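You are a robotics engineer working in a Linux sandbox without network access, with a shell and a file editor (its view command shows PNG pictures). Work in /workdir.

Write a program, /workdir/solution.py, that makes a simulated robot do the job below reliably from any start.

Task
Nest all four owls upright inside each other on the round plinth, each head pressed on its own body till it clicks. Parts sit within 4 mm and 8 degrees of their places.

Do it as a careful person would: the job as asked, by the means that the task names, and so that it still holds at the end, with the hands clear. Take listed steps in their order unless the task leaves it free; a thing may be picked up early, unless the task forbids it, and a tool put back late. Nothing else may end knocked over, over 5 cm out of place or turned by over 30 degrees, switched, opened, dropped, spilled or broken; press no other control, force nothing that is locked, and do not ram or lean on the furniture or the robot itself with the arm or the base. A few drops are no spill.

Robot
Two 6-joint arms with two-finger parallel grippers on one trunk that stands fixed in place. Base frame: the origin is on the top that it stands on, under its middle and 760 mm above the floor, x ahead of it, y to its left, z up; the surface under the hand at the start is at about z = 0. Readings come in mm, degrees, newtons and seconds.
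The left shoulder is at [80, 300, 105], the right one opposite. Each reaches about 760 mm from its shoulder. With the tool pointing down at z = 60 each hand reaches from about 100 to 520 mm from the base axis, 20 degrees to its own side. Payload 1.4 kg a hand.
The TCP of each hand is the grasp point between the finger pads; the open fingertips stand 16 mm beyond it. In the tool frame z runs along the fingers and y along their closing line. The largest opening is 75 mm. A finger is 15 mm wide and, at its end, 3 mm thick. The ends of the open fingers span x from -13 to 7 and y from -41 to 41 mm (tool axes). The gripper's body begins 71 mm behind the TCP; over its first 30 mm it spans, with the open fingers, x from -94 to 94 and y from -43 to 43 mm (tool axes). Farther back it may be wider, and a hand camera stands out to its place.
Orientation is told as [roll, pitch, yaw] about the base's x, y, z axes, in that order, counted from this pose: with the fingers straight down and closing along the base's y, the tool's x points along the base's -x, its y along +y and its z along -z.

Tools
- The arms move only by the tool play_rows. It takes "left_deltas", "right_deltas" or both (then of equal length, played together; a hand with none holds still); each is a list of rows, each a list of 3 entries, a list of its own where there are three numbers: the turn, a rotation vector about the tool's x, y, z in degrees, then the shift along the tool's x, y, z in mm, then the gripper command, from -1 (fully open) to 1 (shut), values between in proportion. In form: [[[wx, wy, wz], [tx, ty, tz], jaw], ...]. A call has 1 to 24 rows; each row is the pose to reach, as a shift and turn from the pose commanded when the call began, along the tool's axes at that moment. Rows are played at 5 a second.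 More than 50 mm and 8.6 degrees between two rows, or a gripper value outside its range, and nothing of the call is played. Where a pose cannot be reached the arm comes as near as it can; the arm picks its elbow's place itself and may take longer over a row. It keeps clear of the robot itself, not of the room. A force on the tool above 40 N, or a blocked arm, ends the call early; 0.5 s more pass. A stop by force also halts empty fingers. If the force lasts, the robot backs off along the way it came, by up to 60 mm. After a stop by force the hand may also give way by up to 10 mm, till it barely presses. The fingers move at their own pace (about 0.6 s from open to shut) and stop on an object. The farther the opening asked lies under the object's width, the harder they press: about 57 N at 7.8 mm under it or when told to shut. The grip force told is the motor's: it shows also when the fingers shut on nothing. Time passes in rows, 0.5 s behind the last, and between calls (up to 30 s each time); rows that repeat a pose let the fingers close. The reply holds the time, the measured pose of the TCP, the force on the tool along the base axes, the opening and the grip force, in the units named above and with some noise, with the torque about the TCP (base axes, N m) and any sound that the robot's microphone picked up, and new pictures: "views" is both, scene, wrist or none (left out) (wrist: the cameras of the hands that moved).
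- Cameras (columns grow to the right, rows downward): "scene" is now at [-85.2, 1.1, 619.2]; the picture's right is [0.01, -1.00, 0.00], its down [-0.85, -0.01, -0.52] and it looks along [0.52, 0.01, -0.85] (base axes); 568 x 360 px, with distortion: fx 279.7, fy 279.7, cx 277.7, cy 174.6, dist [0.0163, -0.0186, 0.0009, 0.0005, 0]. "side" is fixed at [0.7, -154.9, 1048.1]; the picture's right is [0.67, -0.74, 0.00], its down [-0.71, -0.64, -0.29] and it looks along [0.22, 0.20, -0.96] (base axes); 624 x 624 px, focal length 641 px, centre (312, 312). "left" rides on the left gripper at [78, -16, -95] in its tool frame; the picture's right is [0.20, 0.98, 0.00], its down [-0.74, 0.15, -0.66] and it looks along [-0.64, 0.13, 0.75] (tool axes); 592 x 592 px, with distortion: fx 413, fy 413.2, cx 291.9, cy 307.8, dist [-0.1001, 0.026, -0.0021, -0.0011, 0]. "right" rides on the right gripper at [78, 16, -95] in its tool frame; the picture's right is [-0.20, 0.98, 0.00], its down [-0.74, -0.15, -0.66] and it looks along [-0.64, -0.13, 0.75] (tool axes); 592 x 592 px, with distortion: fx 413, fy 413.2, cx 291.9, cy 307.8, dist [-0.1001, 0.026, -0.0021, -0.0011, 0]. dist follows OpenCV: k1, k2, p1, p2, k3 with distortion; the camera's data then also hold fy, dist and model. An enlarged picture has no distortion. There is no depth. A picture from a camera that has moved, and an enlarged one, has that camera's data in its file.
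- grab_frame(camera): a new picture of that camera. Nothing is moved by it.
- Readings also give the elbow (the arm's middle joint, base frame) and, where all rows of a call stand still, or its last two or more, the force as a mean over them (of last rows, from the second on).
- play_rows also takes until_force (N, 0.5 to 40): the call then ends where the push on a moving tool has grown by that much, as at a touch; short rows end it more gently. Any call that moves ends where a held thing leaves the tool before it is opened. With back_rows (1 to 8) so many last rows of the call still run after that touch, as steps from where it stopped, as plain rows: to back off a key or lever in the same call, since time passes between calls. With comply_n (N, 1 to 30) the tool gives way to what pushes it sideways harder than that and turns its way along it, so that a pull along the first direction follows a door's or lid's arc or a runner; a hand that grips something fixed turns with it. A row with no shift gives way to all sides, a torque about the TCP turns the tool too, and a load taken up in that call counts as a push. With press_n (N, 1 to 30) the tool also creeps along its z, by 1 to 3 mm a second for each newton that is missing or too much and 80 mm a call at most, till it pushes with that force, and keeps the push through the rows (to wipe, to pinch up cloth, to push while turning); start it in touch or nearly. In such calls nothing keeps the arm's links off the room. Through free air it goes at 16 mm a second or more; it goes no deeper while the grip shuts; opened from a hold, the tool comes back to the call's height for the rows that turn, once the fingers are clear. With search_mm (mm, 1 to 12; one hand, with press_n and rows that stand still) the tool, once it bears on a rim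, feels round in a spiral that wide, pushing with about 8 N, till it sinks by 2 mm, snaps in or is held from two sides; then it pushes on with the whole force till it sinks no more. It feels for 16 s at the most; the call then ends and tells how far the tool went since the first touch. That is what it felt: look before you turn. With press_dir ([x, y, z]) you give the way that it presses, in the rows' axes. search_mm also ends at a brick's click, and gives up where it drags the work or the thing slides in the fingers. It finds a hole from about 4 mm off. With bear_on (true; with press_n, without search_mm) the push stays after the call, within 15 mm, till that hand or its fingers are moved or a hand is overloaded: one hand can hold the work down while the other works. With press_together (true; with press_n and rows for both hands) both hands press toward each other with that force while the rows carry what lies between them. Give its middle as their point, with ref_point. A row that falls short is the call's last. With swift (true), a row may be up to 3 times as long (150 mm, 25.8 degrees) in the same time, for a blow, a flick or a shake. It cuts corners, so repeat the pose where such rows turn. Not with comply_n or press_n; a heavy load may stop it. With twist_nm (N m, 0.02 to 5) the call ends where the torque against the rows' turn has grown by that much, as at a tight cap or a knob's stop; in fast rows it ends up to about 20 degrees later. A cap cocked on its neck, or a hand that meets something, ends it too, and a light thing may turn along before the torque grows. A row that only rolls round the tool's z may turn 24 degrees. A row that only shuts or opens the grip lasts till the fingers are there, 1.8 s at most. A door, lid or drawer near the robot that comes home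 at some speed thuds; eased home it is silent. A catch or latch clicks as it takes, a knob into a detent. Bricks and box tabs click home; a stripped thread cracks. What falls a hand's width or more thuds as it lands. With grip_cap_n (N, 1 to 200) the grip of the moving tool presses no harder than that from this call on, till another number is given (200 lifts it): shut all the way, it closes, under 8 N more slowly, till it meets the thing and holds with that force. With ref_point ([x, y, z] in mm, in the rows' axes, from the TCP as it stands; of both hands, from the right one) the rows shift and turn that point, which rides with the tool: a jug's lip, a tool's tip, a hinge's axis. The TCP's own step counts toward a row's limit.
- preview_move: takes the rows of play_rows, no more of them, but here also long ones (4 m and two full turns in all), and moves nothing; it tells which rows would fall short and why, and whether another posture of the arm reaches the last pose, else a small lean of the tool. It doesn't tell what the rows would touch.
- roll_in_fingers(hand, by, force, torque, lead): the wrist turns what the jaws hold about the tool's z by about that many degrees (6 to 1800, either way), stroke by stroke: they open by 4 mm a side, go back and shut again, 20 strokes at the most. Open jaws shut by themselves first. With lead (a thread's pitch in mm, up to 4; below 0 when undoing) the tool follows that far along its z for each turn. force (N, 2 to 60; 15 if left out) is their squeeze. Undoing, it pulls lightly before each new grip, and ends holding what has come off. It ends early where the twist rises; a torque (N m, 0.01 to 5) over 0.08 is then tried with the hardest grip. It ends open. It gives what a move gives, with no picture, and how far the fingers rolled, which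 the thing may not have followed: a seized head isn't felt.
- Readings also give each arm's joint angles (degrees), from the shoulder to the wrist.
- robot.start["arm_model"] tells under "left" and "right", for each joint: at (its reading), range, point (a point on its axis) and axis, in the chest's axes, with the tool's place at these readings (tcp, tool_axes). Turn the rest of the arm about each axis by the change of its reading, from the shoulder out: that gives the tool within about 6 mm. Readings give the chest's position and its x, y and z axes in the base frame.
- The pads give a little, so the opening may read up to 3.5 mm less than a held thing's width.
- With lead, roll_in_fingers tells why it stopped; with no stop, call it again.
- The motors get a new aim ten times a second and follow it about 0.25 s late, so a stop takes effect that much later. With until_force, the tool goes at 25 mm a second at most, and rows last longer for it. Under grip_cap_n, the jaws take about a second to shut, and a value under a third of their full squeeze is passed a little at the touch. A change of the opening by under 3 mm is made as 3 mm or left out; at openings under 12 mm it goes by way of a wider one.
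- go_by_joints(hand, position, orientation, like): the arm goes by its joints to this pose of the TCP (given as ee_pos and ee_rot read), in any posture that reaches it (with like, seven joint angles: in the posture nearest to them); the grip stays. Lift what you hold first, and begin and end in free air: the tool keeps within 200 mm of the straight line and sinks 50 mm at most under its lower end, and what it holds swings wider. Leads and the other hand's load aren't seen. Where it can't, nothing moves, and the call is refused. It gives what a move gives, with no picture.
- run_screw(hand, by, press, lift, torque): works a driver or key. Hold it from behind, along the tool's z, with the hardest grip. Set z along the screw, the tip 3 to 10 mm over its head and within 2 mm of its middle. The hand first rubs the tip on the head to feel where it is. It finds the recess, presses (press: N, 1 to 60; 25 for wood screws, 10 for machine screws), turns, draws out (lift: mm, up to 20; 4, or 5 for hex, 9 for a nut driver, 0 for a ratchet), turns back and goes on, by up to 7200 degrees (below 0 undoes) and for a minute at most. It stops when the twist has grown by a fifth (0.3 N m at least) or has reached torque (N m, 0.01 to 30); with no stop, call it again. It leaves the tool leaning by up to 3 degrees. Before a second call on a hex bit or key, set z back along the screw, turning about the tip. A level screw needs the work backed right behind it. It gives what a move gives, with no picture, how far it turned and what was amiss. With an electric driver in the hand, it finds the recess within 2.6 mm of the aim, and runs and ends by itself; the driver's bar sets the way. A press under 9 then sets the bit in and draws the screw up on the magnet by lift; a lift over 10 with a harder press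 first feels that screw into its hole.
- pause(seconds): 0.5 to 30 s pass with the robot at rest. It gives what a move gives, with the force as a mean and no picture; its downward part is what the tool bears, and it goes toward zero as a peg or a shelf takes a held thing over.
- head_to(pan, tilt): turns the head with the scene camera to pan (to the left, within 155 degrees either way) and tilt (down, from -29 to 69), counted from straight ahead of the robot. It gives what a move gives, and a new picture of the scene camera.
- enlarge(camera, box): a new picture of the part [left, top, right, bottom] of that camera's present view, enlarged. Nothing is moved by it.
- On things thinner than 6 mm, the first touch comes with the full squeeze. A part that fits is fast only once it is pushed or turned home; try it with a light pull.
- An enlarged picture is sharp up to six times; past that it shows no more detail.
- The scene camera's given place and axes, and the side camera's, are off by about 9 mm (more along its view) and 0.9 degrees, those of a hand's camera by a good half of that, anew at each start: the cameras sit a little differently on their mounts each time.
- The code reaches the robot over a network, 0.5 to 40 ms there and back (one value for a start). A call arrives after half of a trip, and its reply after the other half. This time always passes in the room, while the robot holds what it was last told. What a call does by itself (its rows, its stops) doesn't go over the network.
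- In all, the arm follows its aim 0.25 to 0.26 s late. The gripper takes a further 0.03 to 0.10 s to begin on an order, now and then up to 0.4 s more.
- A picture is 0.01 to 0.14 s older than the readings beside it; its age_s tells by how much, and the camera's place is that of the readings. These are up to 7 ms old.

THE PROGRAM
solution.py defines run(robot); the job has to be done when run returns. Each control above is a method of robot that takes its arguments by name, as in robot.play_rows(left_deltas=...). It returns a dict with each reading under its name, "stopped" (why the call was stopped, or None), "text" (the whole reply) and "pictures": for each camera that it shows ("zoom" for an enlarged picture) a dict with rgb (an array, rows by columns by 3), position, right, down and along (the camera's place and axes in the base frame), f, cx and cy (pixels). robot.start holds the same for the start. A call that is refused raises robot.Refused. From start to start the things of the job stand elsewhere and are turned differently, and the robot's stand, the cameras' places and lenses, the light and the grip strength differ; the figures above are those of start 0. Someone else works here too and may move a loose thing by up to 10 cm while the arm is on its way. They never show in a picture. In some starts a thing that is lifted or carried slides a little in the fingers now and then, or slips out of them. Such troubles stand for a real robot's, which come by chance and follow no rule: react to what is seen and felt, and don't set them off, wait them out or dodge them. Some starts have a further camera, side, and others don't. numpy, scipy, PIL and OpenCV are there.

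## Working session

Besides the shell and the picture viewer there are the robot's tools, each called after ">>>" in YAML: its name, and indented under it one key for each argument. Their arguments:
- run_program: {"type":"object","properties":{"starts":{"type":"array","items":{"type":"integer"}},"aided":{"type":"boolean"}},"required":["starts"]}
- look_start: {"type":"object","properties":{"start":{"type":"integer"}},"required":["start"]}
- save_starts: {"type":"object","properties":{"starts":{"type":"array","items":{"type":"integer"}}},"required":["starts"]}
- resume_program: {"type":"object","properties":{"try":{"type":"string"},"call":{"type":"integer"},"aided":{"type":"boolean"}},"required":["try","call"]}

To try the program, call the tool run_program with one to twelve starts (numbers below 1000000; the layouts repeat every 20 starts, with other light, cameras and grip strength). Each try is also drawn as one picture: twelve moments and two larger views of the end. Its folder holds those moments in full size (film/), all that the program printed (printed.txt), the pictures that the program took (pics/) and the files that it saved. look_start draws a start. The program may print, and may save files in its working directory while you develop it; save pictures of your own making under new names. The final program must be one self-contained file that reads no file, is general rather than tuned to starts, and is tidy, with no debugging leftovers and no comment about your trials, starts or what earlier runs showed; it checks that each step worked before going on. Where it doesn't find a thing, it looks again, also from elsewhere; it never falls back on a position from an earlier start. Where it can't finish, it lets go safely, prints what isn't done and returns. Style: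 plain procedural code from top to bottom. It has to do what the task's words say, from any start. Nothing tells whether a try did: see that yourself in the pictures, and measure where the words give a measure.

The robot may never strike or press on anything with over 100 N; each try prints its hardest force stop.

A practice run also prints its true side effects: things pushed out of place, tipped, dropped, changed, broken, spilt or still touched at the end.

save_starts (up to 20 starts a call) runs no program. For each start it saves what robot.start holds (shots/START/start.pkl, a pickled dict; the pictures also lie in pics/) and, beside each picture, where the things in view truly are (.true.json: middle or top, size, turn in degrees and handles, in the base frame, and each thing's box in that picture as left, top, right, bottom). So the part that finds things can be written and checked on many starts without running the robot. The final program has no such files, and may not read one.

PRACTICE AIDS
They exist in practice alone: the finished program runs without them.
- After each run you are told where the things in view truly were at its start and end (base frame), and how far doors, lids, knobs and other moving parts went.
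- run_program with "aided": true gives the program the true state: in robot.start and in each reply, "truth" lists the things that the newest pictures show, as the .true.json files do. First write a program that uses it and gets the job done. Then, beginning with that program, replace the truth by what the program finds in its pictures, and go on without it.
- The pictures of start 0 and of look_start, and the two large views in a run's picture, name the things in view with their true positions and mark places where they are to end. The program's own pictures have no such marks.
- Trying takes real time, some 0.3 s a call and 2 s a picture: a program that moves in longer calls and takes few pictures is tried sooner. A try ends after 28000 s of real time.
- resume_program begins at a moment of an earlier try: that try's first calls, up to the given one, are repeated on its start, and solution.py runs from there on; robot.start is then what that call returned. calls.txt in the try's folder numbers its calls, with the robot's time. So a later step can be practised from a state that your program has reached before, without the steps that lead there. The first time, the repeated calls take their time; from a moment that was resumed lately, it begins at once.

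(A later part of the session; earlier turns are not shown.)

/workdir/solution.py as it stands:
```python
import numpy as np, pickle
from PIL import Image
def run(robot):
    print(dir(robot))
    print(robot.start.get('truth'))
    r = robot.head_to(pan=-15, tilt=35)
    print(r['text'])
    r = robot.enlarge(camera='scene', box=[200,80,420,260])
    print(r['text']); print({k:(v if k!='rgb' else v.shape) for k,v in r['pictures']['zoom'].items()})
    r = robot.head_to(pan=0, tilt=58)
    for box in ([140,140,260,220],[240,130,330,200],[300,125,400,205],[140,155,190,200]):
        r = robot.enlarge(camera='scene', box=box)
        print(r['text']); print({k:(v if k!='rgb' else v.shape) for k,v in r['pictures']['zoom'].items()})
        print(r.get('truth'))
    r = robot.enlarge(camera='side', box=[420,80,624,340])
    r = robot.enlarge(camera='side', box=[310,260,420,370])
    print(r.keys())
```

View /workdir/runs/002_start0/film.png

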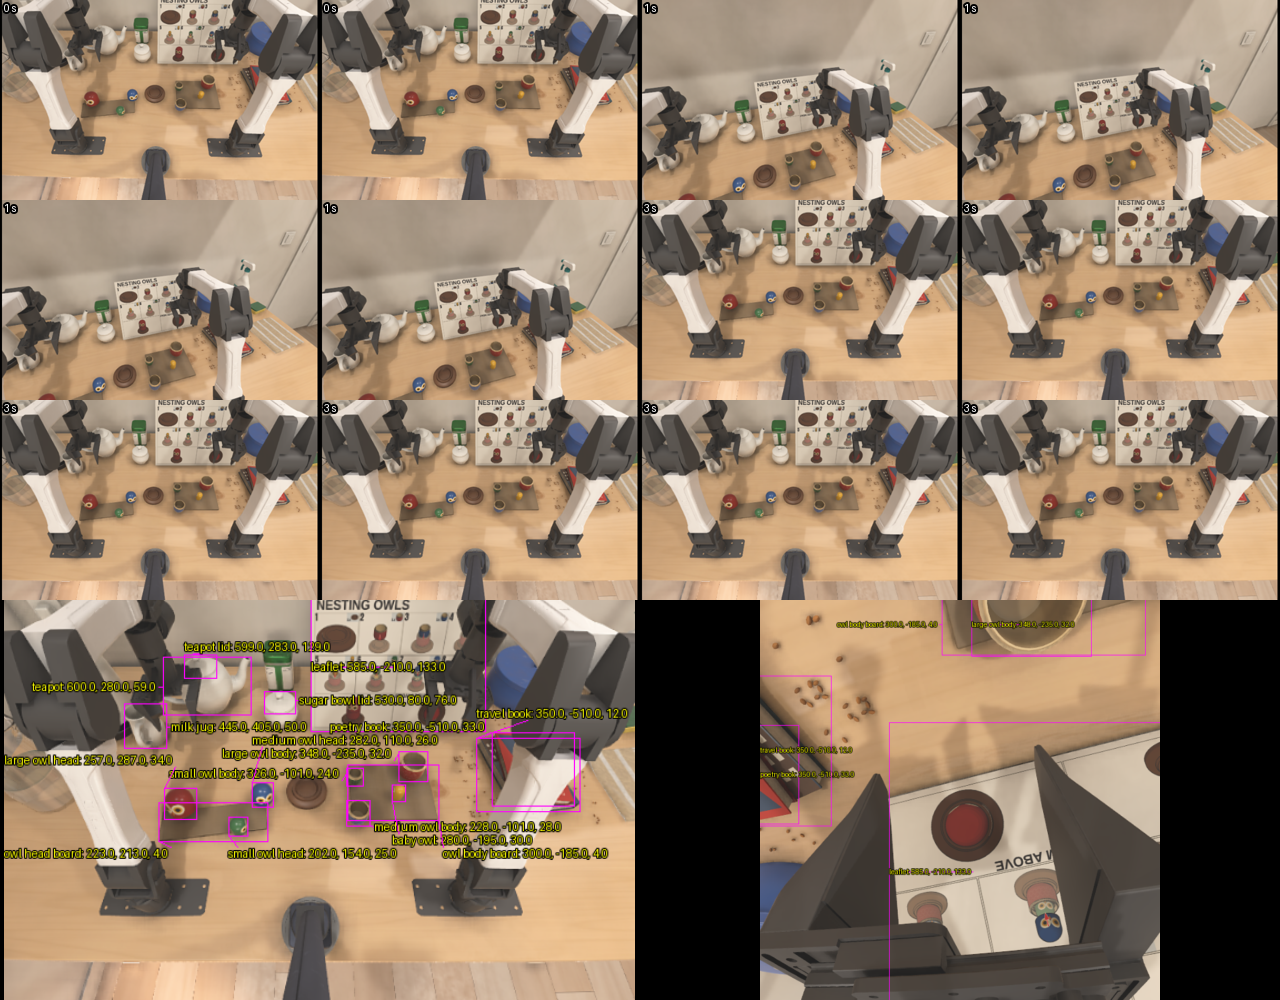

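```bash
cd /workdir; python3 - <<E
from PIL import Image
p='runs/002_start0/pics/'
W=Image.new('RGB',(568*3,360*2+624))
for i,n in enumerate([2,4,5,6,7]):
    W.paste(Image.open(p+f'{n:03d}_zoom.png'),((i%3)*568,(i//3)*360))
W.paste(Image.open(p+'008_zoom.png'),(0,720));W.paste(Image.open(p+'009_zoom.png'),(630,720))
W.save('/tmp/a.png')
E
```

```text
(no output)
```

View /tmp/a.png

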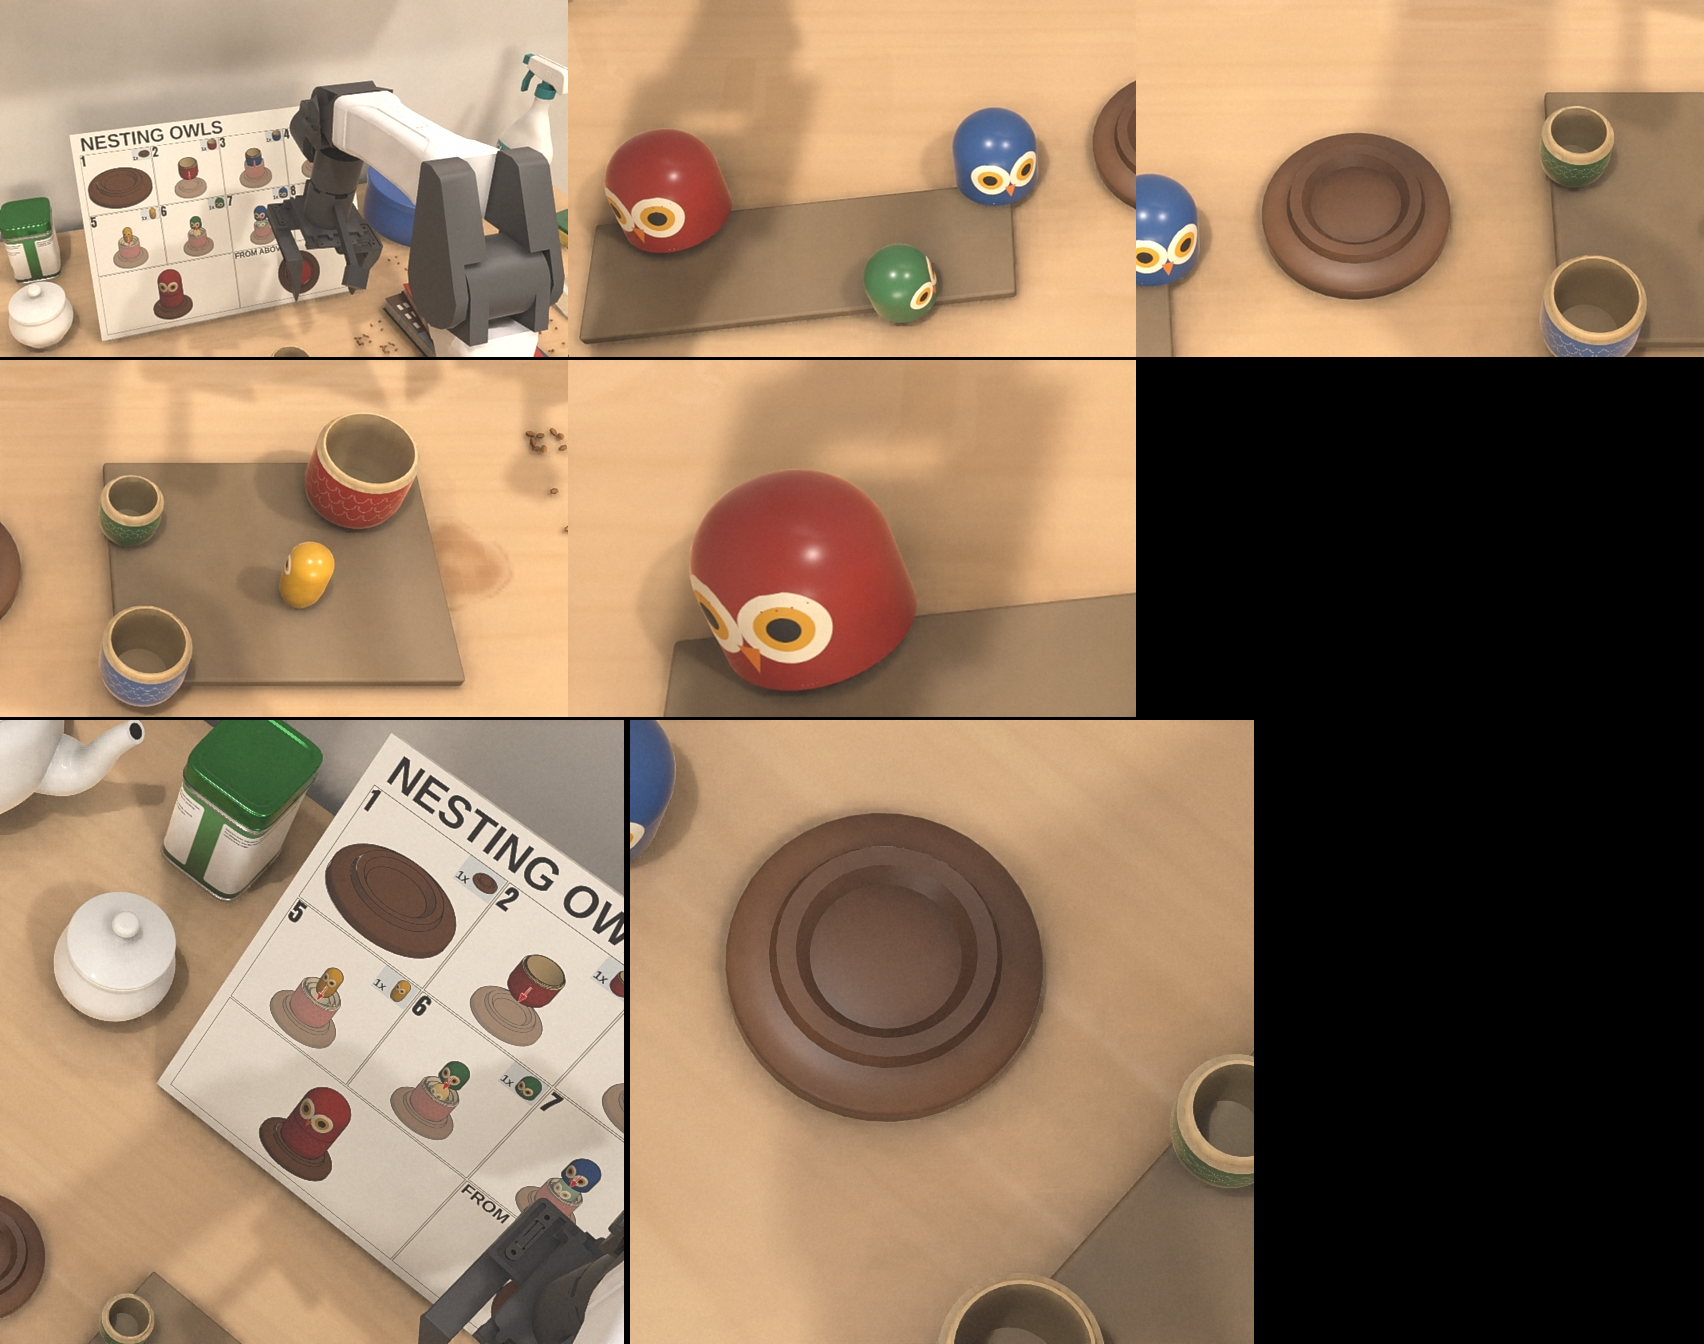

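```bash
mkdir -p /workdir/dev; cd /workdir/dev; cat > kin.py <<'E'
import numpy as np, pickle
from scipy.spatial.transform import Rotation as Rot
R0=np.diag([-1.,1.,-1.])
def rpy(r): return Rot.from_euler('xyz',r,degrees=True).as_matrix()@R0
def rv(v): return Rot.from_rotvec(v).as_matrix()
def fk(m,q,chest=np.array([0,0,105.])):
    R=np.eye(3);t=np.zeros(3)
    for j in range(7):
        a=np.array(m['axis'][j])
        if not a.any(): continue
        a=a/np.linalg.norm(a)
        Rj=rv(a*np.radians(q[j]-m['at'][j])); p=np.array(m['point'][j])
        t=t+R@(p-Rj@p); R=R@Rj
    return R@np.array(m['tcp'])+t+chest, R@np.array(m['tool_axes']).T
if __name__=='__main__':
    d=pickle.load(open('../shots/0/start.pkl','rb'))
    for s in range(20):
        e=pickle.load(open(f'../shots/{s}/start.pkl','rb'))
        for h in ('left','right'):
            p,R=fk(d['arm_model'][h],e[h+'_joint angles'])
            print(s,h,np.round(p-e[h+'_ee_pos'],1),np.round(np.degrees(Rot.from_matrix(R@rpy(e[h+'_ee_rot']).T).as_rotvec()),1), e[h+'_joint angles'])
    for h in ('left','right'):
        m=d['arm_model'][h]
        p,R=fk(m,[0,0,0,90,90,90,0]);print(p,R.round(3))
E
python3 kin.py
```

```text
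0 left [ 0.1  0.1 -0.1] [0. 0. 0.] [0.5, 25.4, 0.0, 74.0, 81.4, 89.5, 0.5]
0 right [0.3 0.1 0.3] [-0.  -0.1 -0. ] [0.5, 26.3, 0.0, 72.0, 82.8, 89.9, 0.3]
1 left [-0.1  0.1  0. ] [0. 0. 0.] [0.5, 25.3, 0.0, 76.2, 80.1, 89.7, 0.5]
1 right [-0.2  0.2  0.4] [-0.  0. -0.] [0.5, 26.2, 0.0, 73.7, 81.9, 89.7, 0.6]
2 left [ 0.2 -0.3  0.1] [-0.1 -0.1  0. ] [0.5, 25.1, 0.0, 75.8, 80.2, 89.9, 0.6]
2 right [-0.2  0.2  0.2] [-0.  0. -0.] [0.5, 26.2, 0.0, 73.5, 82.1, 89.6, 0.5]
3 left [-0.1  0.1 -0.4] [0. 0. 0.] [0.5, 24.8, 0.0, 75.6, 79.8, 89.5, 0.4]
3 right [ 0.1 -0.2  0.4] [-0.   0.  -0.1] [0.4, 26.2, 0.0, 73.6, 81.9, 89.7, 0.6]
4 left [ 0.   0.1 -0.1] [ 0. -0.  0.] [0.5, 24.9, 0.0, 75.3, 80.1, 90.0, 0.5]
4 right [-0.2  0.1  0.1] [-0.  0. -0.] [0.5, 25.6, 0.0, 73.3, 82.8, 89.7, 0.4]
5 left [0.3 0.  0.3] [ 0.  -0.1  0.1] [0.5, 25.4, 0.0, 73.0, 82.4, 89.7, 0.6]
5 right [-0.1 -0.  -0.1] [-0.  0. -0.] [0.5, 26.3, 0.0, 71.9, 82.8, 89.6, 0.5]
6 left [ 0.3  0.  -0.1] [0.  0.  0.1] [0.5, 25.4, 0.0, 75.3, 80.0, 89.6, 0.6]
6 right [ 0.1  0.1 -0.3] [-0.   0.1  0.1] [0.5, 26.3, 0.0, 73.7, 81.6, 89.5, 0.5]
7 left [-0.2  0.  -0.3] [0. 0. 0.] [0.5, 25.3, 0.0, 77.6, 77.8, 89.7, 0.5]
7 right [ 0.   0.1 -0.2] [0.  0.  0.1] [0.5, 24.3, 0.0, 73.5, 81.6, 89.8, 0.7]
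8 left [-0.  -0.3 -0.3] [ 0.   0.  -0.1] [0.5, 25.1, 0.0, 75.8, 80.4, 89.7, 0.5]
8 right [ 0.1 -0.2  0. ] [ 0.1  0.  -0.1] [0.5, 26.2, 0.0, 73.7, 81.8, 89.6, 0.6]
9 left [-0.  -0.1 -0.3] [0.  0.1 0. ] [0.5, 25.4, 0.0, 73.8, 81.7, 89.6, 0.5]
9 right [ 0.1 -0.3  0.1] [-0.  0. -0.] [0.4, 26.3, 0.0, 73.2, 82.5, 89.8, 0.5]
10 left [ 0.2 -0.3 -0.3] [-0.   0.1  0. ] [11.9, 25.6, 0.0, 70.8, 85.0, 89.6, 11.9]
10 right [ 0.5 -0.1  0. ] [-0. -0. -0.] [-61.5, 21.8, 0.0, 80.0, 77.8, 90.4, -61.2]
11 left [0.2 0.1 0.1] [0. 0. 0.] [0.5, 25.3, 0.0, 76.1, 79.7, 89.8, 0.6]
11 right [0.3 0.3 0.1] [-0.  0. -0.] [0.5, 26.3, 0.0, 73.6, 81.9, 89.6, 0.3]
12 left [0.  0.4 0.2] [ 0.1 -0.1  0.1] [11.8, 25.6, 0.0, 69.9, 86.3, 89.7, 11.8]
12 right [-0.1 -0.1  0.3] [-0.  0. -0.] [0.4, 26.2, 0.0, 73.7, 81.5, 89.6, 0.5]
13 left [ 0.1  0.1 -0.4] [ 0.   0.  -0.1] [0.5, 25.3, 0.0, 76.1, 79.5, 89.7, 0.4]
13 right [ 0.2  0.3 -0. ] [ 0. -0. -0.] [0.5, 26.2, 0.0, 73.7, 81.8, 89.4, -0.4]
14 left [ 0.  -0.1  0.3] [-0.1 -0.1  0. ] [0.5, 25.2, 0.0, 75.6, 80.7, 89.6, 0.5]
14 right [-0.2 -0.  -0.2] [-0.   0.1  0.1] [0.5, 26.3, 0.0, 73.4, 82.2, 89.7, 0.5]
15 left [-0.2  0.3 -0.1] [0.  0.1 0.1] [0.4, 25.3, 0.0, 76.1, 79.7, 89.6, 0.5]
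15 right [ 0.3 -0.1  0.1] [-0.  -0.1 -0. ] [0.4, 26.3, 0.0, 73.5, 82.0, 89.6, 0.6]
16 left [-0.1 -0.2 -0.3] [0.  0.1 0. ] [0.5, 25.4, 0.0, 75.9, 80.0, 89.7, 0.5]
16 right [ 0.2  0.1 -0.2] [-0.   0.   0.1] [0.5, 26.2, 0.0, 73.7, 81.9, 89.6, 0.5]
17 left [ 0.3 -0.3 -0.2] [0. 0. 0.] [0.5, 25.4, 0.0, 75.0, 80.4, 89.6, 0.5]
17 right [ 0.   0.1 -0.3] [-0.  0. -0.] [0.5, 26.2, 0.0, 73.7, 81.7, 89.6, 0.4]
18 left [-0.1 -0.2 -0.2] [ 0.   0.  -0.1] [0.5, 25.4, 0.0, 75.1, 80.9, 89.7, 0.5]
18 right [ 0.2 -0.4  0. ] [-0.  0. -0.] [0.4, 26.1, 0.0, 72.9, 82.8, 89.8, 0.7]
19 left [-0.1 -0.4 -0.3] [ 0.  -0.  -0.1] [0.5, 25.0, 0.0, 75.9, 79.6, 90.0, 0.5]
19 right [0.2 0.1 0.2] [-0.  -0.1 -0.1] [0.4, 26.3, 0.0, 73.5, 82.0, 89.7, 0.6]
[280.98901572 300.01182187 188.6946264 ] [[-1. -0.  0.]
 [-0.  1. -0.]
 [-0. -0. -1.]]
[ 281.0215868  -300.03054038  188.72933164] [[-1.  0. -0.]
 [ 0.  1.  0.]
 [ 0.  0. -1.]]
```

```bash
cd /workdir/dev; cat >> kin.py <<'E'
E
cat > ws.py <<'E'
from kin import *
from scipy.optimize import least_squares
d=pickle.load(open('../shots/0/start.pkl','rb'))
m=d['arm_model']['right']
for h in ('left','right'):
  mm=d['arm_model'][h]
  # zero-config points
  q=[0,0,0,90,90,90,0]
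  R=np.eye(3);t=np.zeros(3)
  for j in range(7):
    a=np.array(mm['axis'][j])
    if not a.any(): continue
    p=np.array(mm['point'][j]); print(h,j,(R@p+t).round(1),(R@a).round(3))
    Rj=rv(a/np.linalg.norm(a)*np.radians(q[j]-mm['at'][j])); t=t+R@(p-Rj@p); R=R@Rj
idx=[0,1,3,4,5,6]
lo=np.array([m['range'][i][0] for i in idx]);hi=np.array([m['range'][i][1] for i in idx])
def ik(p,R):
    def f(x):
        q=np.zeros(7);q[idx]=x
        pp,RR=fk(m,q)
        return np.r_[pp-p,200*Rot.from_matrix(RR@R.T).as_rotvec()]
    r=least_squares(f,[0,30,80,60,90,0],bounds=(lo,hi))
    return r.x,np.abs(r.fun).max()
for pitch in (0,-10,-20,20):
  print('pitch',pitch)
  for rad in (80,120,160,200,250,300,350,400,450,500,550):
    zs=[z for z in range(0,400,10) if ik(np.array([60+rad,-300,z]),rpy([0,pitch,0]))[1]<0.5]
    print(rad,(min(zs),max(zs)) if zs else None)
E
python3 ws.py
```

```text
left 0 [ 60.  300.  -40.9] [ 0.  0. -1.]
left 1 [ 80. 300.  -0.] [0. 1. 0.]
left 3 [ 80.  300.  264.1] [0. 1. 0.]
left 4 [325. 300. 324.] [0. 1. 0.]
left 5 [364.5 299.9 250.1] [ 1. -0.  0.]
left 6 [325.  300.  214.7] [-0.  0.  1.]
right 0 [  60.  -300.   -40.9] [0. 0. 1.]
right 1 [  80. -300.    0.] [-0.  1.  0.]
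right 3 [  80. -300.  264.] [-0.  1.  0.]
right 4 [ 325.  -299.9  324. ] [-0.  1.  0.]
right 5 [ 364.5 -300.   250. ] [-1. -0.  0.]
right 6 [ 325.1 -300.   214.8] [-0.  0. -1.]
pitch 0
80 (0, 130)
120 (0, 160)
160 (0, 170)
200 (0, 180)
250 (0, 170)
300 (0, 160)
350 (0, 140)
400 (0, 110)
450 (0, 50)
500 None
550 None
pitch -10
80 (0, 150)
120 (0, 180)
160 (0, 200)
200 (0, 210)
250 (0, 210)
300 (0, 210)
350 (0, 200)
400 (0, 170)
450 (0, 130)
500 (0, 40)
550 None
pitch -20
80 (0, 170)
120 (0, 210)
160 (0, 230)
200 (0, 250)
250 (0, 260)
300 (0, 260)
350 (0, 250)
400 (0, 230)
450 (0, 190)
500 (0, 130)
550 (0, 30)
pitch 20
80 (0, 110)
120 (0, 120)
160 (0, 120)
200 (0, 110)
250 (0, 100)
300 (0, 70)
350 (0, 20)
400 None
450 None
500 None
550 None
```

```bash
cd /workdir/dev; cat > base0.py <<'E'
import numpy as np, pickle
from scipy.spatial.transform import Rotation as Rot
R0=np.diag([-1.,1.,-1.])
def rpy(r): return Rot.from_euler('xyz',r,degrees=True).as_matrix()@R0
def to_rpy(R): return Rot.from_matrix(R@R0.T).as_euler('xyz',degrees=True)
def rv(v): return Rot.from_rotvec(v).as_matrix()
def logR(R): return Rot.from_matrix(R).as_rotvec()
S={}
LOG=[]
def note(r,tag=''):
    if 'left_ee_pos' in r: S['r']=r
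    LOG.append((tag,{k:v for k,v in r.items()}))
    return r
def meas(h): return np.array(S['r'][h+'_ee_pos']),rpy(S['r'][h+'_ee_rot'])
def init(robot):
    S['robot']=robot; note(robot.start,'start')
    for h in ('left','right'):
        S[h]=meas(h); S[h+'j']=-1
def show(h,tag=''):
    p,R=meas(h);pc,Rc=S[h];r=S['r']
    print(tag,h,'t',r['clock'],'pos',p,'err',(p-pc).round(1),np.degrees(logR(R@Rc.T)).round(1),'F',r[h+'_wrist_force'],'open',r[h+'_opening'],r[h+'_grasp_force'],'q',r[h+'_joint angles'],r['stopped'])
def move(h,p,R,jaw=None,step=30,hold=0,**kw):
    if jaw is not None: S[h+'j']=jaw
    p=np.array(p,float)
    p0,Rs=S[h]; w=logR(Rs.T@R)
    n=int(max(1,np.ceil(np.linalg.norm(p-p0)/step),np.ceil(np.degrees(np.linalg.norm(w))/8)))
    poses=[(p0+(p-p0)*k/n,Rs@rv(w*k/n)) for k in range(1,n+1)]+[(p,R)]*hold
    while poses:
        pc,Rc=S[h]
        rows=[[np.degrees(logR(Rc.T@b)).tolist(),(Rc.T@(a-pc)).tolist(),S[h+'j']] for a,b in poses[:24]]
        r=note(S['robot'].play_rows(**{h+'_deltas':rows},**kw),'move')
        S[h]=poses[:24][-1]; poses=poses[24:]
        if r['stopped']: print('STOP',r['text']); break
    return r
def joints(h,p,R):
    r=note(S['robot'].go_by_joints(hand=h,position=list(map(float,p)),orientation=to_rpy(R).tolist()),'joints')
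    S[h]=(np.array(p,float),R); return r
def tool(yaw,lean): return rv([0,0,np.radians(yaw)])@rv([0,-np.radians(lean),0])@R0
def pix(c,P):
    d=np.array(P,float)-c['position']; z=d@c['along']
    x,y=d@c['right']/z,d@c['down']/z
    if 'dist' in c:
        k=c['dist'];r2=x*x+y*y;s=1+k[0]*r2+k[1]*r2*r2;x,y=x*s,y*s
    return c['f']*x+c['cx'],c['f']*y+c['cy'],c['f']/z
def zoom(cam,box,tag=''):
    r=S['robot'].enlarge(camera=cam,box=[int(b) for b in box]); r['state']={k:v for k,v in S['r'].items() if k!='pictures'}; note(r,tag); return r['pictures']['zoom']
def grab(cam,tag=''):
    r=S['robot'].grab_frame(camera=cam); r['state']={k:v for k,v in S['r'].items() if k!='pictures'}; note(r,tag); return r['pictures'][cam]
def dump(): pickle.dump(LOG,open('log.pkl','wb'))
E
cat > e1.py <<'E'
def run(robot):
    init(robot)
    r=robot.preview_move(right_deltas=[[[0,0,0],[0,0,-200],-1]]); print(r['text'])
    r=robot.preview_move(right_deltas=[[[0,0,0],[0,0,0],-1]]); print(r['text'])
    r=joints('right',[330,-300,150],tool(0,10)); print(r['text']); show('right')
    r=joints('left',[330,300,150],tool(0,10)); show('left')
    r=move('right',[300,-250,200],tool(0,45)); print(r['text']); show('right')
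    grab('right','leaf')
    move('right',[300,-400,160],tool(-15,15)); show('right')
    r=note(robot.head_to(pan=-15,tilt=35)); c=r['pictures']['scene']
    u,v,s=pix(c,[585,-210,133]); zoom('scene',[u-85,v-58,u+85,v+58],'leaf')
    zoom('scene',[u-85,v-45,u+5,v+12],'leaf');zoom('scene',[u-10,v-50,u+80,v+7],'leaf');zoom('scene',[u-60,v,u+70,v+60],'leaf')
    r=note(robot.head_to(pan=0,tilt=55)); c=r['pictures']['scene']
    for yaw in (30,120,-60):
        move('right',[260,-140,160],tool(yaw,0) if yaw!=30 else tool(30,10)); show('right')
        grab('right','w')
        u,v,s=pix(c,[260,-140,200]); zoom('scene',[u-100,v-70,u+100,v+70],'grip')
    move('right',[260,-140,160],tool(30,10))
    move('right',[260,-100,200],tool(60,60)); show('right')
    u,v,s=pix(c,[230,-130,220]); zoom('scene',[u-100,v-70,u+100,v+70],'grip')
    zoom('side',[330,280,560,510],'grip')
    dump()
E
cat base0.py e1.py > ../solution.py
```

```text
(no output)
```

>>> run_program:
  starts: [0]

```text
start 0: the program ran to its end; ended at 23 s after 26 calls; force stops 0; side effects: none; picture: runs/003_start0/film.png
truly, at the start (base frame, mm): large owl body middle [348.0, -235.0, 32.0], turned -105.0 degrees; medium owl body middle [228.0, -101.0, 28.0], turned 88.0 degrees; small owl body middle [326.0, -101.0, 24.0], turned 38.0 degrees; baby owl middle [280.0, -195.0, 30.0], turned 149.0 degrees; large owl head middle [257.0, 287.0, 34.0], turned -105.0 degrees; medium owl head middle [282.0, 110.0, 26.0], turned -64.0 degrees; small owl head middle [202.0, 154.0, 25.0], turned -10.0 degrees; milk jug middle [445.0, 405.0, 50.0], turned -170.0 degrees; owl body board middle [300.0, -185.0, 4.0], turned -90.0 degrees; teapot lid middle [599.0, 283.0, 129.0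], turned 110.0 degrees; leaflet middle [585.0, -210.0, 133.0], turned -90.0 degrees; teapot middle [600.0, 280.0, 59.0], turned 110.0 degrees; owl head board middle [223.0, 213.0, 4.0], turned -83.0 degrees; poetry book middle [350.0, -510.0, 33.0], turned 85.0 degrees; travel book middle [350.0, -510.0, 12.0], turned 98.0 degrees; sugar bowl lid middle [530.0, 80.0, 76.0], turned 90.0 degrees
truly, at the end (base frame, mm): large owl body middle [348.0, -235.0, 32.0], turned -105.0 degrees; medium owl body middle [228.0, -101.0, 28.0], turned 88.0 degrees; small owl body middle [326.0, -101.0, 24.0], turned 38.0 degrees; baby owl middle [280.0, -195.0, 30.0], turned 149.0 degrees; large owl head middle [257.0, 287.0, 34.0], turned -105.0 degrees; medium owl head middle [282.0, 110.0, 26.0], turned -64.0 degrees; small owl head middle [202.0, 154.0, 25.0], turned -10.0 degrees; owl head board middle [223.0, 213.0, 4.0], turned -83.0 degrees; milk jug middle [445.0, 405.0, 50.0], turned -170.0 degrees; owl body board middle [300.0, -185.0, 4.0], turned -90.0 degrees; owl plinth middle [300.0, 10.0, 9.0], turned -90.0 degrees; teapot lid middle [599.0, 283.0, 129.0], turned 110.0 degrees; teapot middle [600.0, 280.0, 59.0], turned 110.0 degrees; sugar bowl lid middle [530.0, 80.0, 76.0], turned 90.0 degrees; sugar bowl middle [530.0, 80.0, 33.0], turned 90.0 degrees; water jug middle [290.0, 620.0, 105.0], turned 110.0 degrees
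0.0, 74.0, 81.4, 89.5, 0.5]
left_elbow: [193.0, 299.0, 344.0]
right_ee_pos: [332.0, -299.5, 150.1]
right_ee_rot: [-0.1, -9.8, 0.1]
right_wrist_force: [1.2, 0.8, 0.7]
right_wrist_torque: [0.0, 0.0, 0.03]
right_opening: 75.2
right_grasp_force: 0.0
right_joint angles: [0.2, 0.8, 0.0, 97.2, 72.2, 90.1, 0.1]
right_elbow: [83.9, -300.1, 369.2]
chest position: [0.1, -0.0, 105.0]
chest axes: [[1.0, 0.0, 0.0], [0.0, 1.0, 0.0], [0.0, 0.0, 1.0]]
head pan, tilt: [0.8, 58.7]
 right t 1.1 pos [ 332.  -299.5  150.1] err [2.  0.5 0.1] [-0.1  0.2  0.1] F [1.2, 0.8, 0.7] open 75.2 0.0 q [0.2, 0.8, 0.0, 97.2, 72.2, 90.1, 0.1] None
 left t 2.1 pos [330.4 298.5 149.7] err [ 0.4 -1.5 -0.3] [-0.1  0.2  0.1] F [2.4, -0.6, 2.0] open 75.2 0.0 q [0.2, 0.4, 0.0, 97.6, 72.2, 89.9, 0.3] None
clock: 3.6
left_ee_pos: [330.3, 298.4, 149.6]
left_ee_rot: [-0.1, -9.7, 0.1]
left_wrist_force: [1.6, 0.3, 0.9]
left_wrist_torque: [-0.02, -0.01, -0.02]
left_opening: 75.2
left_grasp_force: 0.0
left_joint angles: [0.3, 0.4, 0.0, 97.7, 72.2, 90.0, 0.4]
left_elbow: [81.9, 300.0, 369.1]
right_ee_pos: [302.1, -249.5, 202.1]
right_ee_rot: [0.0, -44.9, 0.0]
right_wrist_force: [0.9, -0.1, 0.8]
right_wrist_torque: [-0.01, 0.05, -0.01]
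right_opening: 75.2
right_grasp_force: 0.1
right_joint angles: [17.9, -33.6, 0.0, 118.9, 51.2, 102.4, 12.9]
right_elbow: [-60.1, -339.0, 325.1]
right joints allow a turn about the tool's z of: [110.0, -140.0]
chest position: [0.1, -0.0, 105.0]
chest axes: [[1.0, 0.0, 0.0], [0.0, 1.0, 0.0], [0.0, 0.0, 1.0]]
head pan, tilt: [0.8, 58.7]
 right t 3.6 pos [ 302.1 -249.5  202.1] err [2.1 0.5 2.1] [0.  0.1 0. ] F [0.9, -0.1, 0.8] open 75.2 0.1 q [17.9, -33.6, 0.0, 118.9, 51.2, 102.4, 12.9] None
 right t 5.3 pos [ 298.3 -401.5  158.1] err [-1.7 -1.5 -1.9] [-0.2 -0.4 -0. ] F [-1.5, 1.7, -1.4] open 75.2 0.1 q [-23.0, -7.0, 0.0, 102.9, 68.8, 88.0, -7.7] None
 right t 10.2 pos [ 256.5 -143.2  160.6] err [-3.5 -3.2  0.6] [0.  0.4 0.1] F [-0.7, -1.3, -1.3] open 75.2 0.1 q [38.0, -3.4, 0.0, 98.9, 74.8, 91.1, 7.8] None
 right t 13.2 pos [ 261.8 -138.9  159.4] err [ 1.8  1.1 -0.6] [ 0.2  0.1 -0.5] F [2.6, 0.8, 1.7] open 75.2 0.0 q [47.8, -0.4, 0.0, 97.2, 83.1, 89.8, -71.7] None
 right t 18.3 pos [ 262.7 -137.7  160.6] err [2.7 2.3 0.6] [ 0.1 -0.4  0.4] F [-1.2, 0.6, 0.5] open 75.2 0.0 q [29.0, -3.3, 0.0, 99.7, 83.2, 90.0, 88.6] None
 right t 23.4 pos [ 259.7 -100.1  200.6] err [-0.3 -0.1  0.6] [ 0.   0.2 -0.4] F [0.2, 1.3, 0.9] open 75.2 0.1 q [34.3, -37.9, 0.0, 130.6, 30.0, 68.2, -13.2] None
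```

```bash
cd /workdir; head -5 runs/003_start0/printed.txt; ls runs/003_start0 runs/003_start0/pics | tr '\n' ' '; cat > dev/mont.py <<'E'
import sys
from PIL import Image
def mont(files,out,cols=3,scale=1.0):
    ims=[Image.open(f) if isinstance(f,str) else Image.fromarray(f) for f in files]
    ims=[i.resize((int(i.width*scale),int(i.height*scale)),Image.LANCZOS) for i in ims] if scale!=1 else ims
    w=max(i.width for i in ims); rows=[ims[k:k+cols] for k in range(0,len(ims),cols)]
    W=Image.new('RGB',(w*min(cols,len(ims)),sum(max(i.height for i in r) for r in rows)));y=0
    for r in rows:
        for k,i in enumerate(r): W.paste(i,(k*w,y))
        y+=max(i.height for i in r)
    W.save(out)
if __name__=='__main__':
    mont(sys.argv[4:],sys.argv[1],int(sys.argv[2]),float(sys.argv[3]))
E
python3 dev/mont.py /tmp/a.png 3 1 $(ls runs/003_start0/pics/*zoom.png)
```

```text
right hand would fall short: row 1 (row 1: joint 4 at its end (1 is at the shoulder); short by 180.0 mm and 0.0 degrees; no clear posture reaches the last pose from here)
every row is in reach
clock: 1.1
left_ee_pos: [397.4, 294.7, 123.1]
left_ee_rot: [-0.5, 0.8, -0.1]
runs/003_start0: calls.txt film film.png log.pkl pics printed.txt solution.py  runs/003_start0/pics: 000_left.json 000_left.png 000_right.json 000_right.png 000_scene.json 000_scene.png 000_side.json 000_side.png 006_right.json 006_right.png 009_scene.json 009_scene.png 010_zoom.json 010_zoom.png 011_zoom.json 011_zoom.png 012_zoom.json 012_zoom.png 013_zoom.json 013_zoom.png 014_scene.json 014_scene.png 016_right.json 016_right.png 017_zoom.json 017_zoom.png 020_right.json 020_right.png 021_zoom.json 021_zoom.png 024_right.json 024_right.png 025_zoom.json 025_zoom.png 029_zoom.json 029_zoom.png 030_zoom.json 030_zoom.png 
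```

View /tmp/a.png

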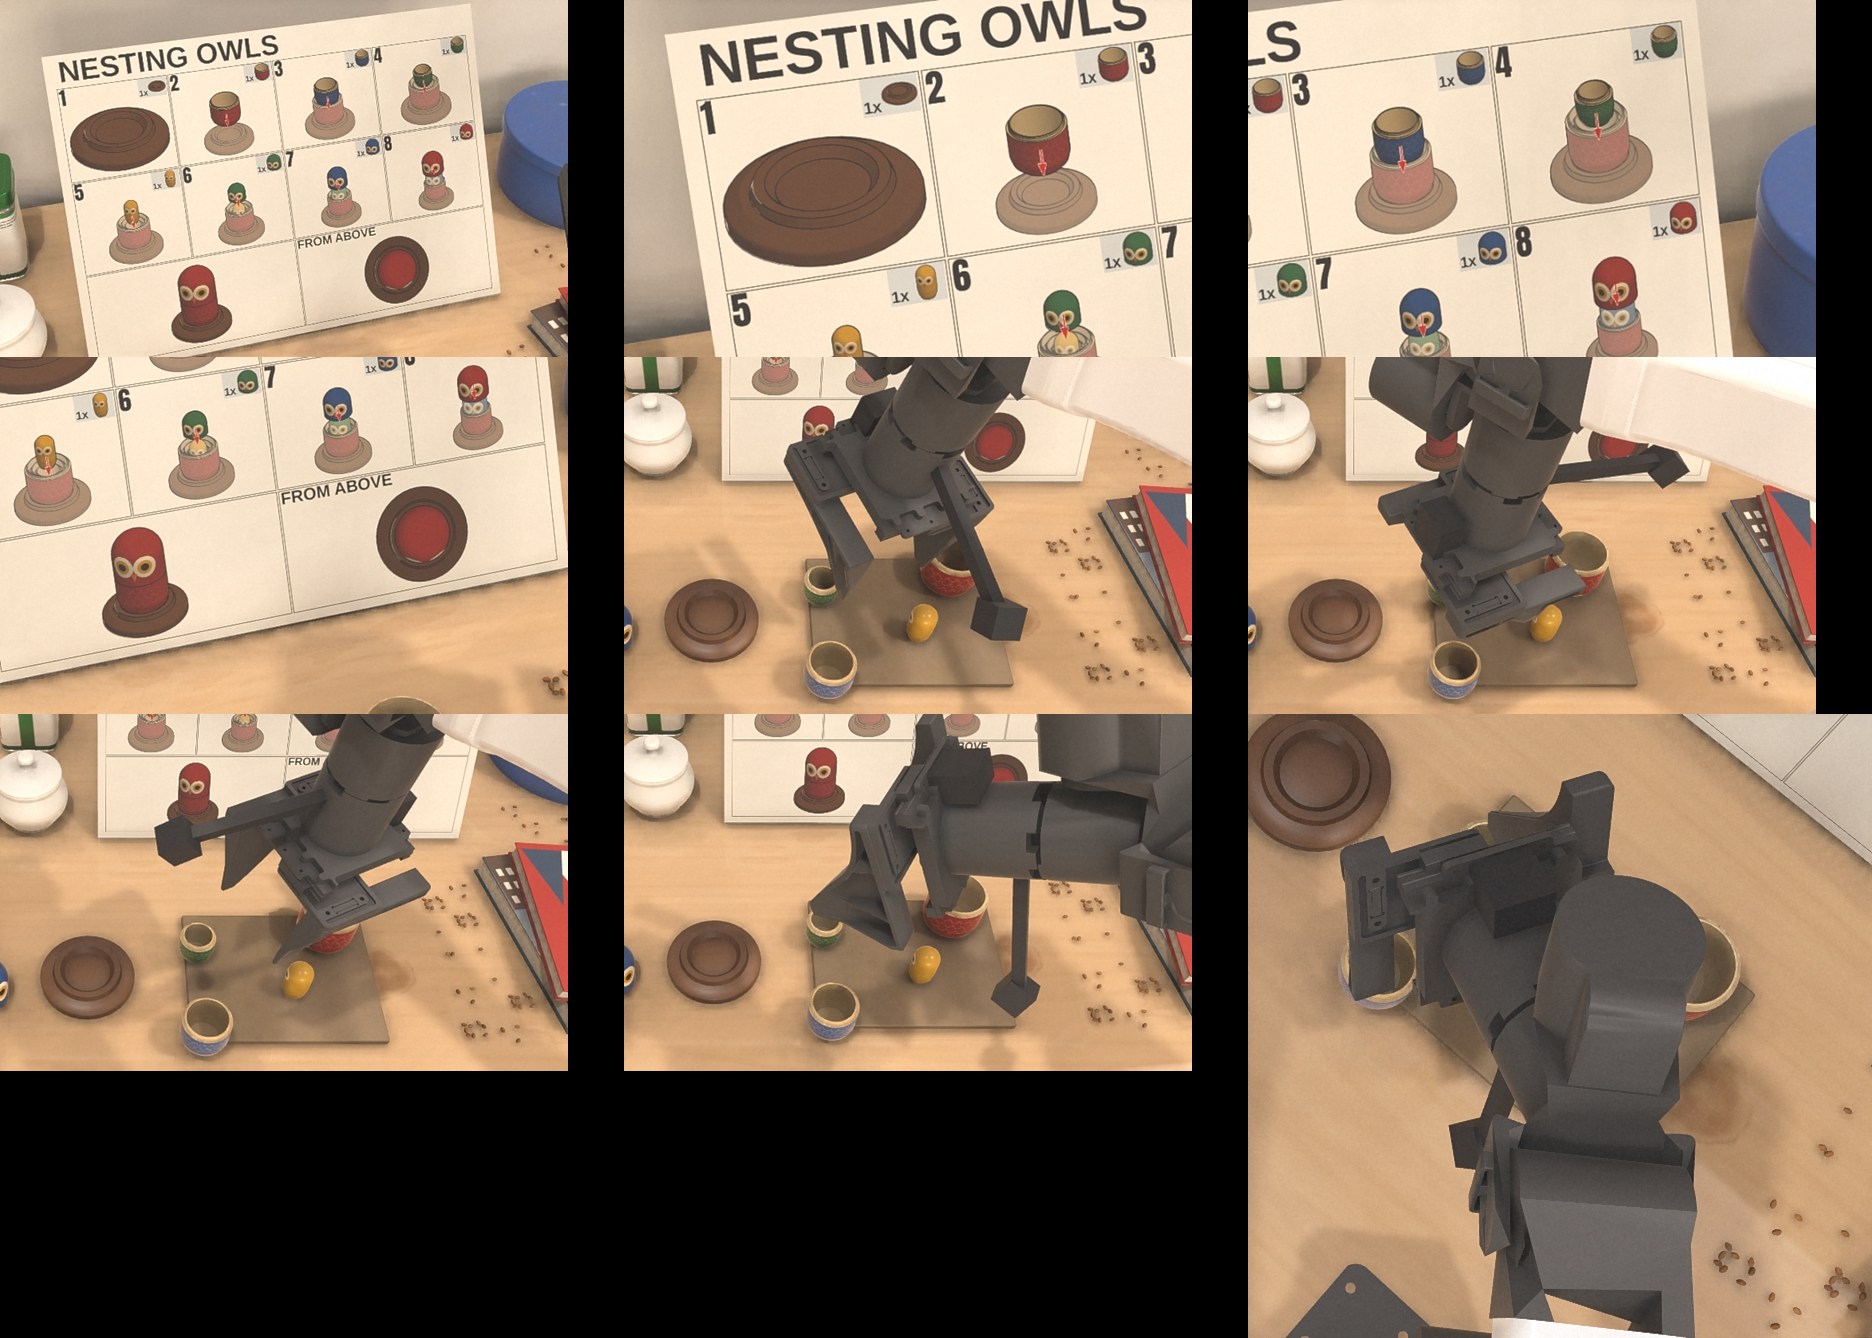

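```bash
cd /workdir/dev; cat > e2.py <<'E'
def run(robot):
    init(robot)
    T={t['name']:t for t in robot.start['truth']}
    T['owl plinth']={'centre':[300,-40,9],'size':[96,96,18]}
    r=joints('right',[300,-420,150],tool(-20,15))
    r=joints('left',[280,400,170],tool(20,15))
    r=note(robot.head_to(pan=0,tilt=58)); c=r['pictures']['scene']
    names=[n for n in T if 'owl' in n and 'board' not in n]
    for n in names:
        u,v,s=pix(c,T[n]['centre']); zoom('scene',[u-40,v-26,u+40,v+26],n)
    for h in ('right','left'):
        sg=1 if h=='left' else -1
        for j in (1,0.5,0,-1):
            move(h,*S[h],jaw=j,hold=3); show(h); grab(h,'fingers')
        zoom(h,[110,150,470,400],'fingers')
        for n in names:
            if ('head' in n)!=(h=='left') and 'plinth' not in n: continue
            P=np.array(T[n]['centre'],float)
            az=np.degrees(np.arctan2(P[1]-300*sg,P[0]-60))
            for lean,back in ((-10,90),(25,120)):
                R=tool(az,lean)
                cam=R@np.array([78,-16*sg,-95.]); d=-cam/np.linalg.norm(cam)
                p=P-back*d
                p[2]=max(p[2],105)
                move(h,p,R); show(h,n)
                w=grab(h,n)
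                u,v,s=pix(w,P); k=s*max(T[n]['size'])*0.75+25
                zoom(h,[max(0,u-k),max(0,v-k),min(592,u+k),min(592,v+k)],n)
        move(h,[300,420*sg,160],tool(20*sg,15))
    dump()
E
cat base0.py e2.py > ../solution.py
```

```text
(no output)
```

>>> run_program:
  starts: [5]
  aided: true

```text
start 5: the program ran to its end; ended at 55 s after 85 calls; force stops 0; side effects: water jug is still touched; picture: runs/004_start5/film.png
truly, at the start (base frame, mm): large owl body middle [329.0, -316.0, 32.0], turned 113.0 degrees; medium owl body middle [238.0, -216.0, 28.0], turned 85.0 degrees; small owl body middle [356.0, -213.0, 24.0], turned -113.0 degrees; baby owl middle [249.0, -312.0, 30.0], turned -23.0 degrees; large owl head middle [250.0, 267.0, 35.0], turned 38.0 degrees; medium owl head middle [249.0, 100.0, 30.0], turned 76.0 degrees; small owl head middle [227.0, 173.0, 25.0], turned 47.0 degrees; milk jug middle [445.0, 355.0, 50.0], turned -170.0 degrees; owl body board middle [303.0, -222.0, 4.0], turned -90.0 degrees; leaflet middle [594.0, -251.0, 133.0], turned -85.0 degrees; teapot lid middle [599.0, 233.0, 129.0], turned 110.0 degrees; teapot middle [600.0, 230.0, 59.0], turned 110.0 degrees; owl head board middle [239.0, 167.0, 4.0], turned -91.0 degrees; kettle middle [507.0, 503.0, 114.0], turned 165.0 degrees; kettle base middle [537.0, 495.0, 12.0], turned 165.0 degrees; poetry book middle [350.0, -560.0, 33.0], turned 85.0 degrees
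truly, at the end (base frame, mm): large owl body middle [329.0, -316.0, 32.0], turned 113.0 degrees; medium owl body middle [238.0, -216.0, 28.0], turned 85.0 degrees; small owl body middle [356.0, -213.0, 24.0], turned -113.0 degrees; baby owl middle [249.0, -312.0, 30.0], turned -23.0 degrees; large owl head middle [250.0, 267.0, 35.0], turned 38.0 degrees; medium owl head middle [249.0, 100.0, 30.0], turned 76.0 degrees; small owl head middle [227.0, 173.0, 25.0], turned 47.0 degrees; water jug middle [288.0, 585.0, 108.0], turned 110.0 degrees; poetry book middle [350.0, -560.0, 33.0], turned 85.0 degrees; travel book middle [350.0, -560.0, 12.0], turned 98.0 degrees; milk jug middle [445.0, 355.0, 50.0], turned -170.0 degrees; kettle middle [507.0, 503.0, 114.0], turned 165.0 degrees; owl body board middle [303.0, -222.0, 4.0], turned -90.0 degrees; kettle lid middle [534.0, 496.0, 215.0], turned to -0.0 degrees (shut 0.0, open 82.0); kettle base middle [537.0, 495.0, 12.0], turned 165.0 degrees; owl head board middle [239.0, 167.0, 4.0], turned -91.0 degrees
truly, parts that move: kettle lid turns from 0 (shut) to 82 (open) degrees: -0 at the start, -0 to -0 on the way, -0 at the end
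24.0 pos [ 164.1 -281.3  109.6] err [21.2  8.4  4.6] [-3.9  8.7  0.6] F [0.8, -0.1, 1.1] open 74.9 0.1 q [18.0, -42.9, 0.0, 134.2, 74.6, 99.8, 18.8] None
owl plinth right t 26.4 pos [272.3 -68.6  71.4] err [ 10.5  -4.3 -33.6] [-4.1  7.5 -2.3] F [-1.9, -1.9, -0.2] open 74.9 0.1 q [46.0, 37.2, 0.0, 73.2, 87.6, 87.2, 0.3] None
owl plinth right t 28.0 pos [ 226.6 -108.1   81.4] err [ 10.8   0.2 -23.6] [-3.6  8.3 -1.4] F [1.6, -0.8, 1.0] open 74.9 0.0 q [46.7, -9.1, 0.0, 122.4, 50.0, 86.9, 2.0] None
 left t 32.6 pos [280.1 400.1 170.2] err [0.1 0.1 0.2] [0.2 0.2 0.1] F [-0.3, -0.2, -0.1] open 0.0 43.6 q [-24.2, -9.7, 0.0, 102.4, 72.5, 89.2, -4.1] None
 left t 34.2 pos [280.2 400.  170.2] err [0.2 0.  0.2] [ 0.2  0.2 -0. ] F [-0.4, 0.5, -0.3] open 19.1 0.2 q [-24.2, -9.7, 0.0, 102.4, 72.5, 89.2, -4.1] None
 left t 35.7 pos [280.2 399.9 170.2] err [ 0.2 -0.1  0.2] [ 0.2  0.2 -0. ] F [-0.2, 0.0, 0.5] open 37.1 0.0 q [-24.2, -9.7, 0.0, 102.4, 72.5, 89.2, -4.1] None
 left t 37.3 pos [280.2 399.9 170.2] err [ 0.2 -0.1  0.2] [ 0.2  0.2 -0. ] F [-0.1, 0.2, -1.1] open 74.9 0.1 q [-24.2, -9.7, 0.0, 102.4, 72.5, 89.2, -4.1] None
large owl head left t 39.1 pos [203.2 265.  113. ] err [-1.7  2.   0.2] [-0.2 -0.9 -0.1] F [1.2, -0.8, 1.0] open 74.9 0.1 q [12.6, -9.3, 0.0, 118.1, 80.3, 89.6, 2.5] None
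large owl head left t 40.8 pos [154.7 268.3 108.4] err [13.1 -1.8  3.4] [ 1.   8.  -0.2] F [0.9, 0.8, 1.0] open 74.9 0.1 q [18.3, -46.5, 0.0, 135.5, 74.3, 92.0, 8.0] None
medium owl head left t 42.8 pos [225.4 126.2  96.4] err [ 14.9   2.3 -11.4] [1.3 7.2 0.3] F [-1.9, 2.3, -0.8] open 74.9 0.0 q [44.4, 17.6, 0.0, 95.7, 82.8, 86.3, -2.8] None
medium owl head left t 44.4 pos [178.1 167.5 103.5] err [14.1  0.1 -1.5] [ 1.5  7.5 -0. ] F [0.5, -0.5, 0.2] open 74.9 0.1 q [43.8, -29.5, 0.0, 131.0, 59.9, 84.9, -1.1] None
small owl head left t 46.0 pos [197.5 188.4  98.4] err [12.4 -1.9 -6.6] [ 0.9  7.7 -0.1] F [-2.2, 1.1, -0.5] open 74.9 0.0 q [36.2, 4.7, 0.0, 111.2, 81.0, 86.5, -2.0] None
small owl head left t 47.6 pos [153.9 219.2 108. ] err [21.7 -6.4  3. ] [ 4.2 11.2 -0.4] F [0.6, -0.2, 0.5] open 74.9 0.0 q [35.8, -37.1, 0.0, 132.7, 71.0, 86.2, -0.7] None
owl plinth left t 50.0 pos [261.4  22.   71.9] err [ -3.9  32.9 -33.1] [0.1 6.5 3.3] F [-0.4, -0.2, 0.0] open 74.9 0.1 q [51.7, 40.6, 0.0, 65.9, 87.5, 84.9, -0.9] None
owl plinth left t 51.8 pos [219.8  67.3  74.1] err [ -5.7  28.6 -30.9] [0.3 7.3 2.6] F [1.8, -2.2, 1.2] open 74.9 0.0 q [52.0, -5.9, 0.0, 122.0, 43.5, 84.7, 2.1] None
```

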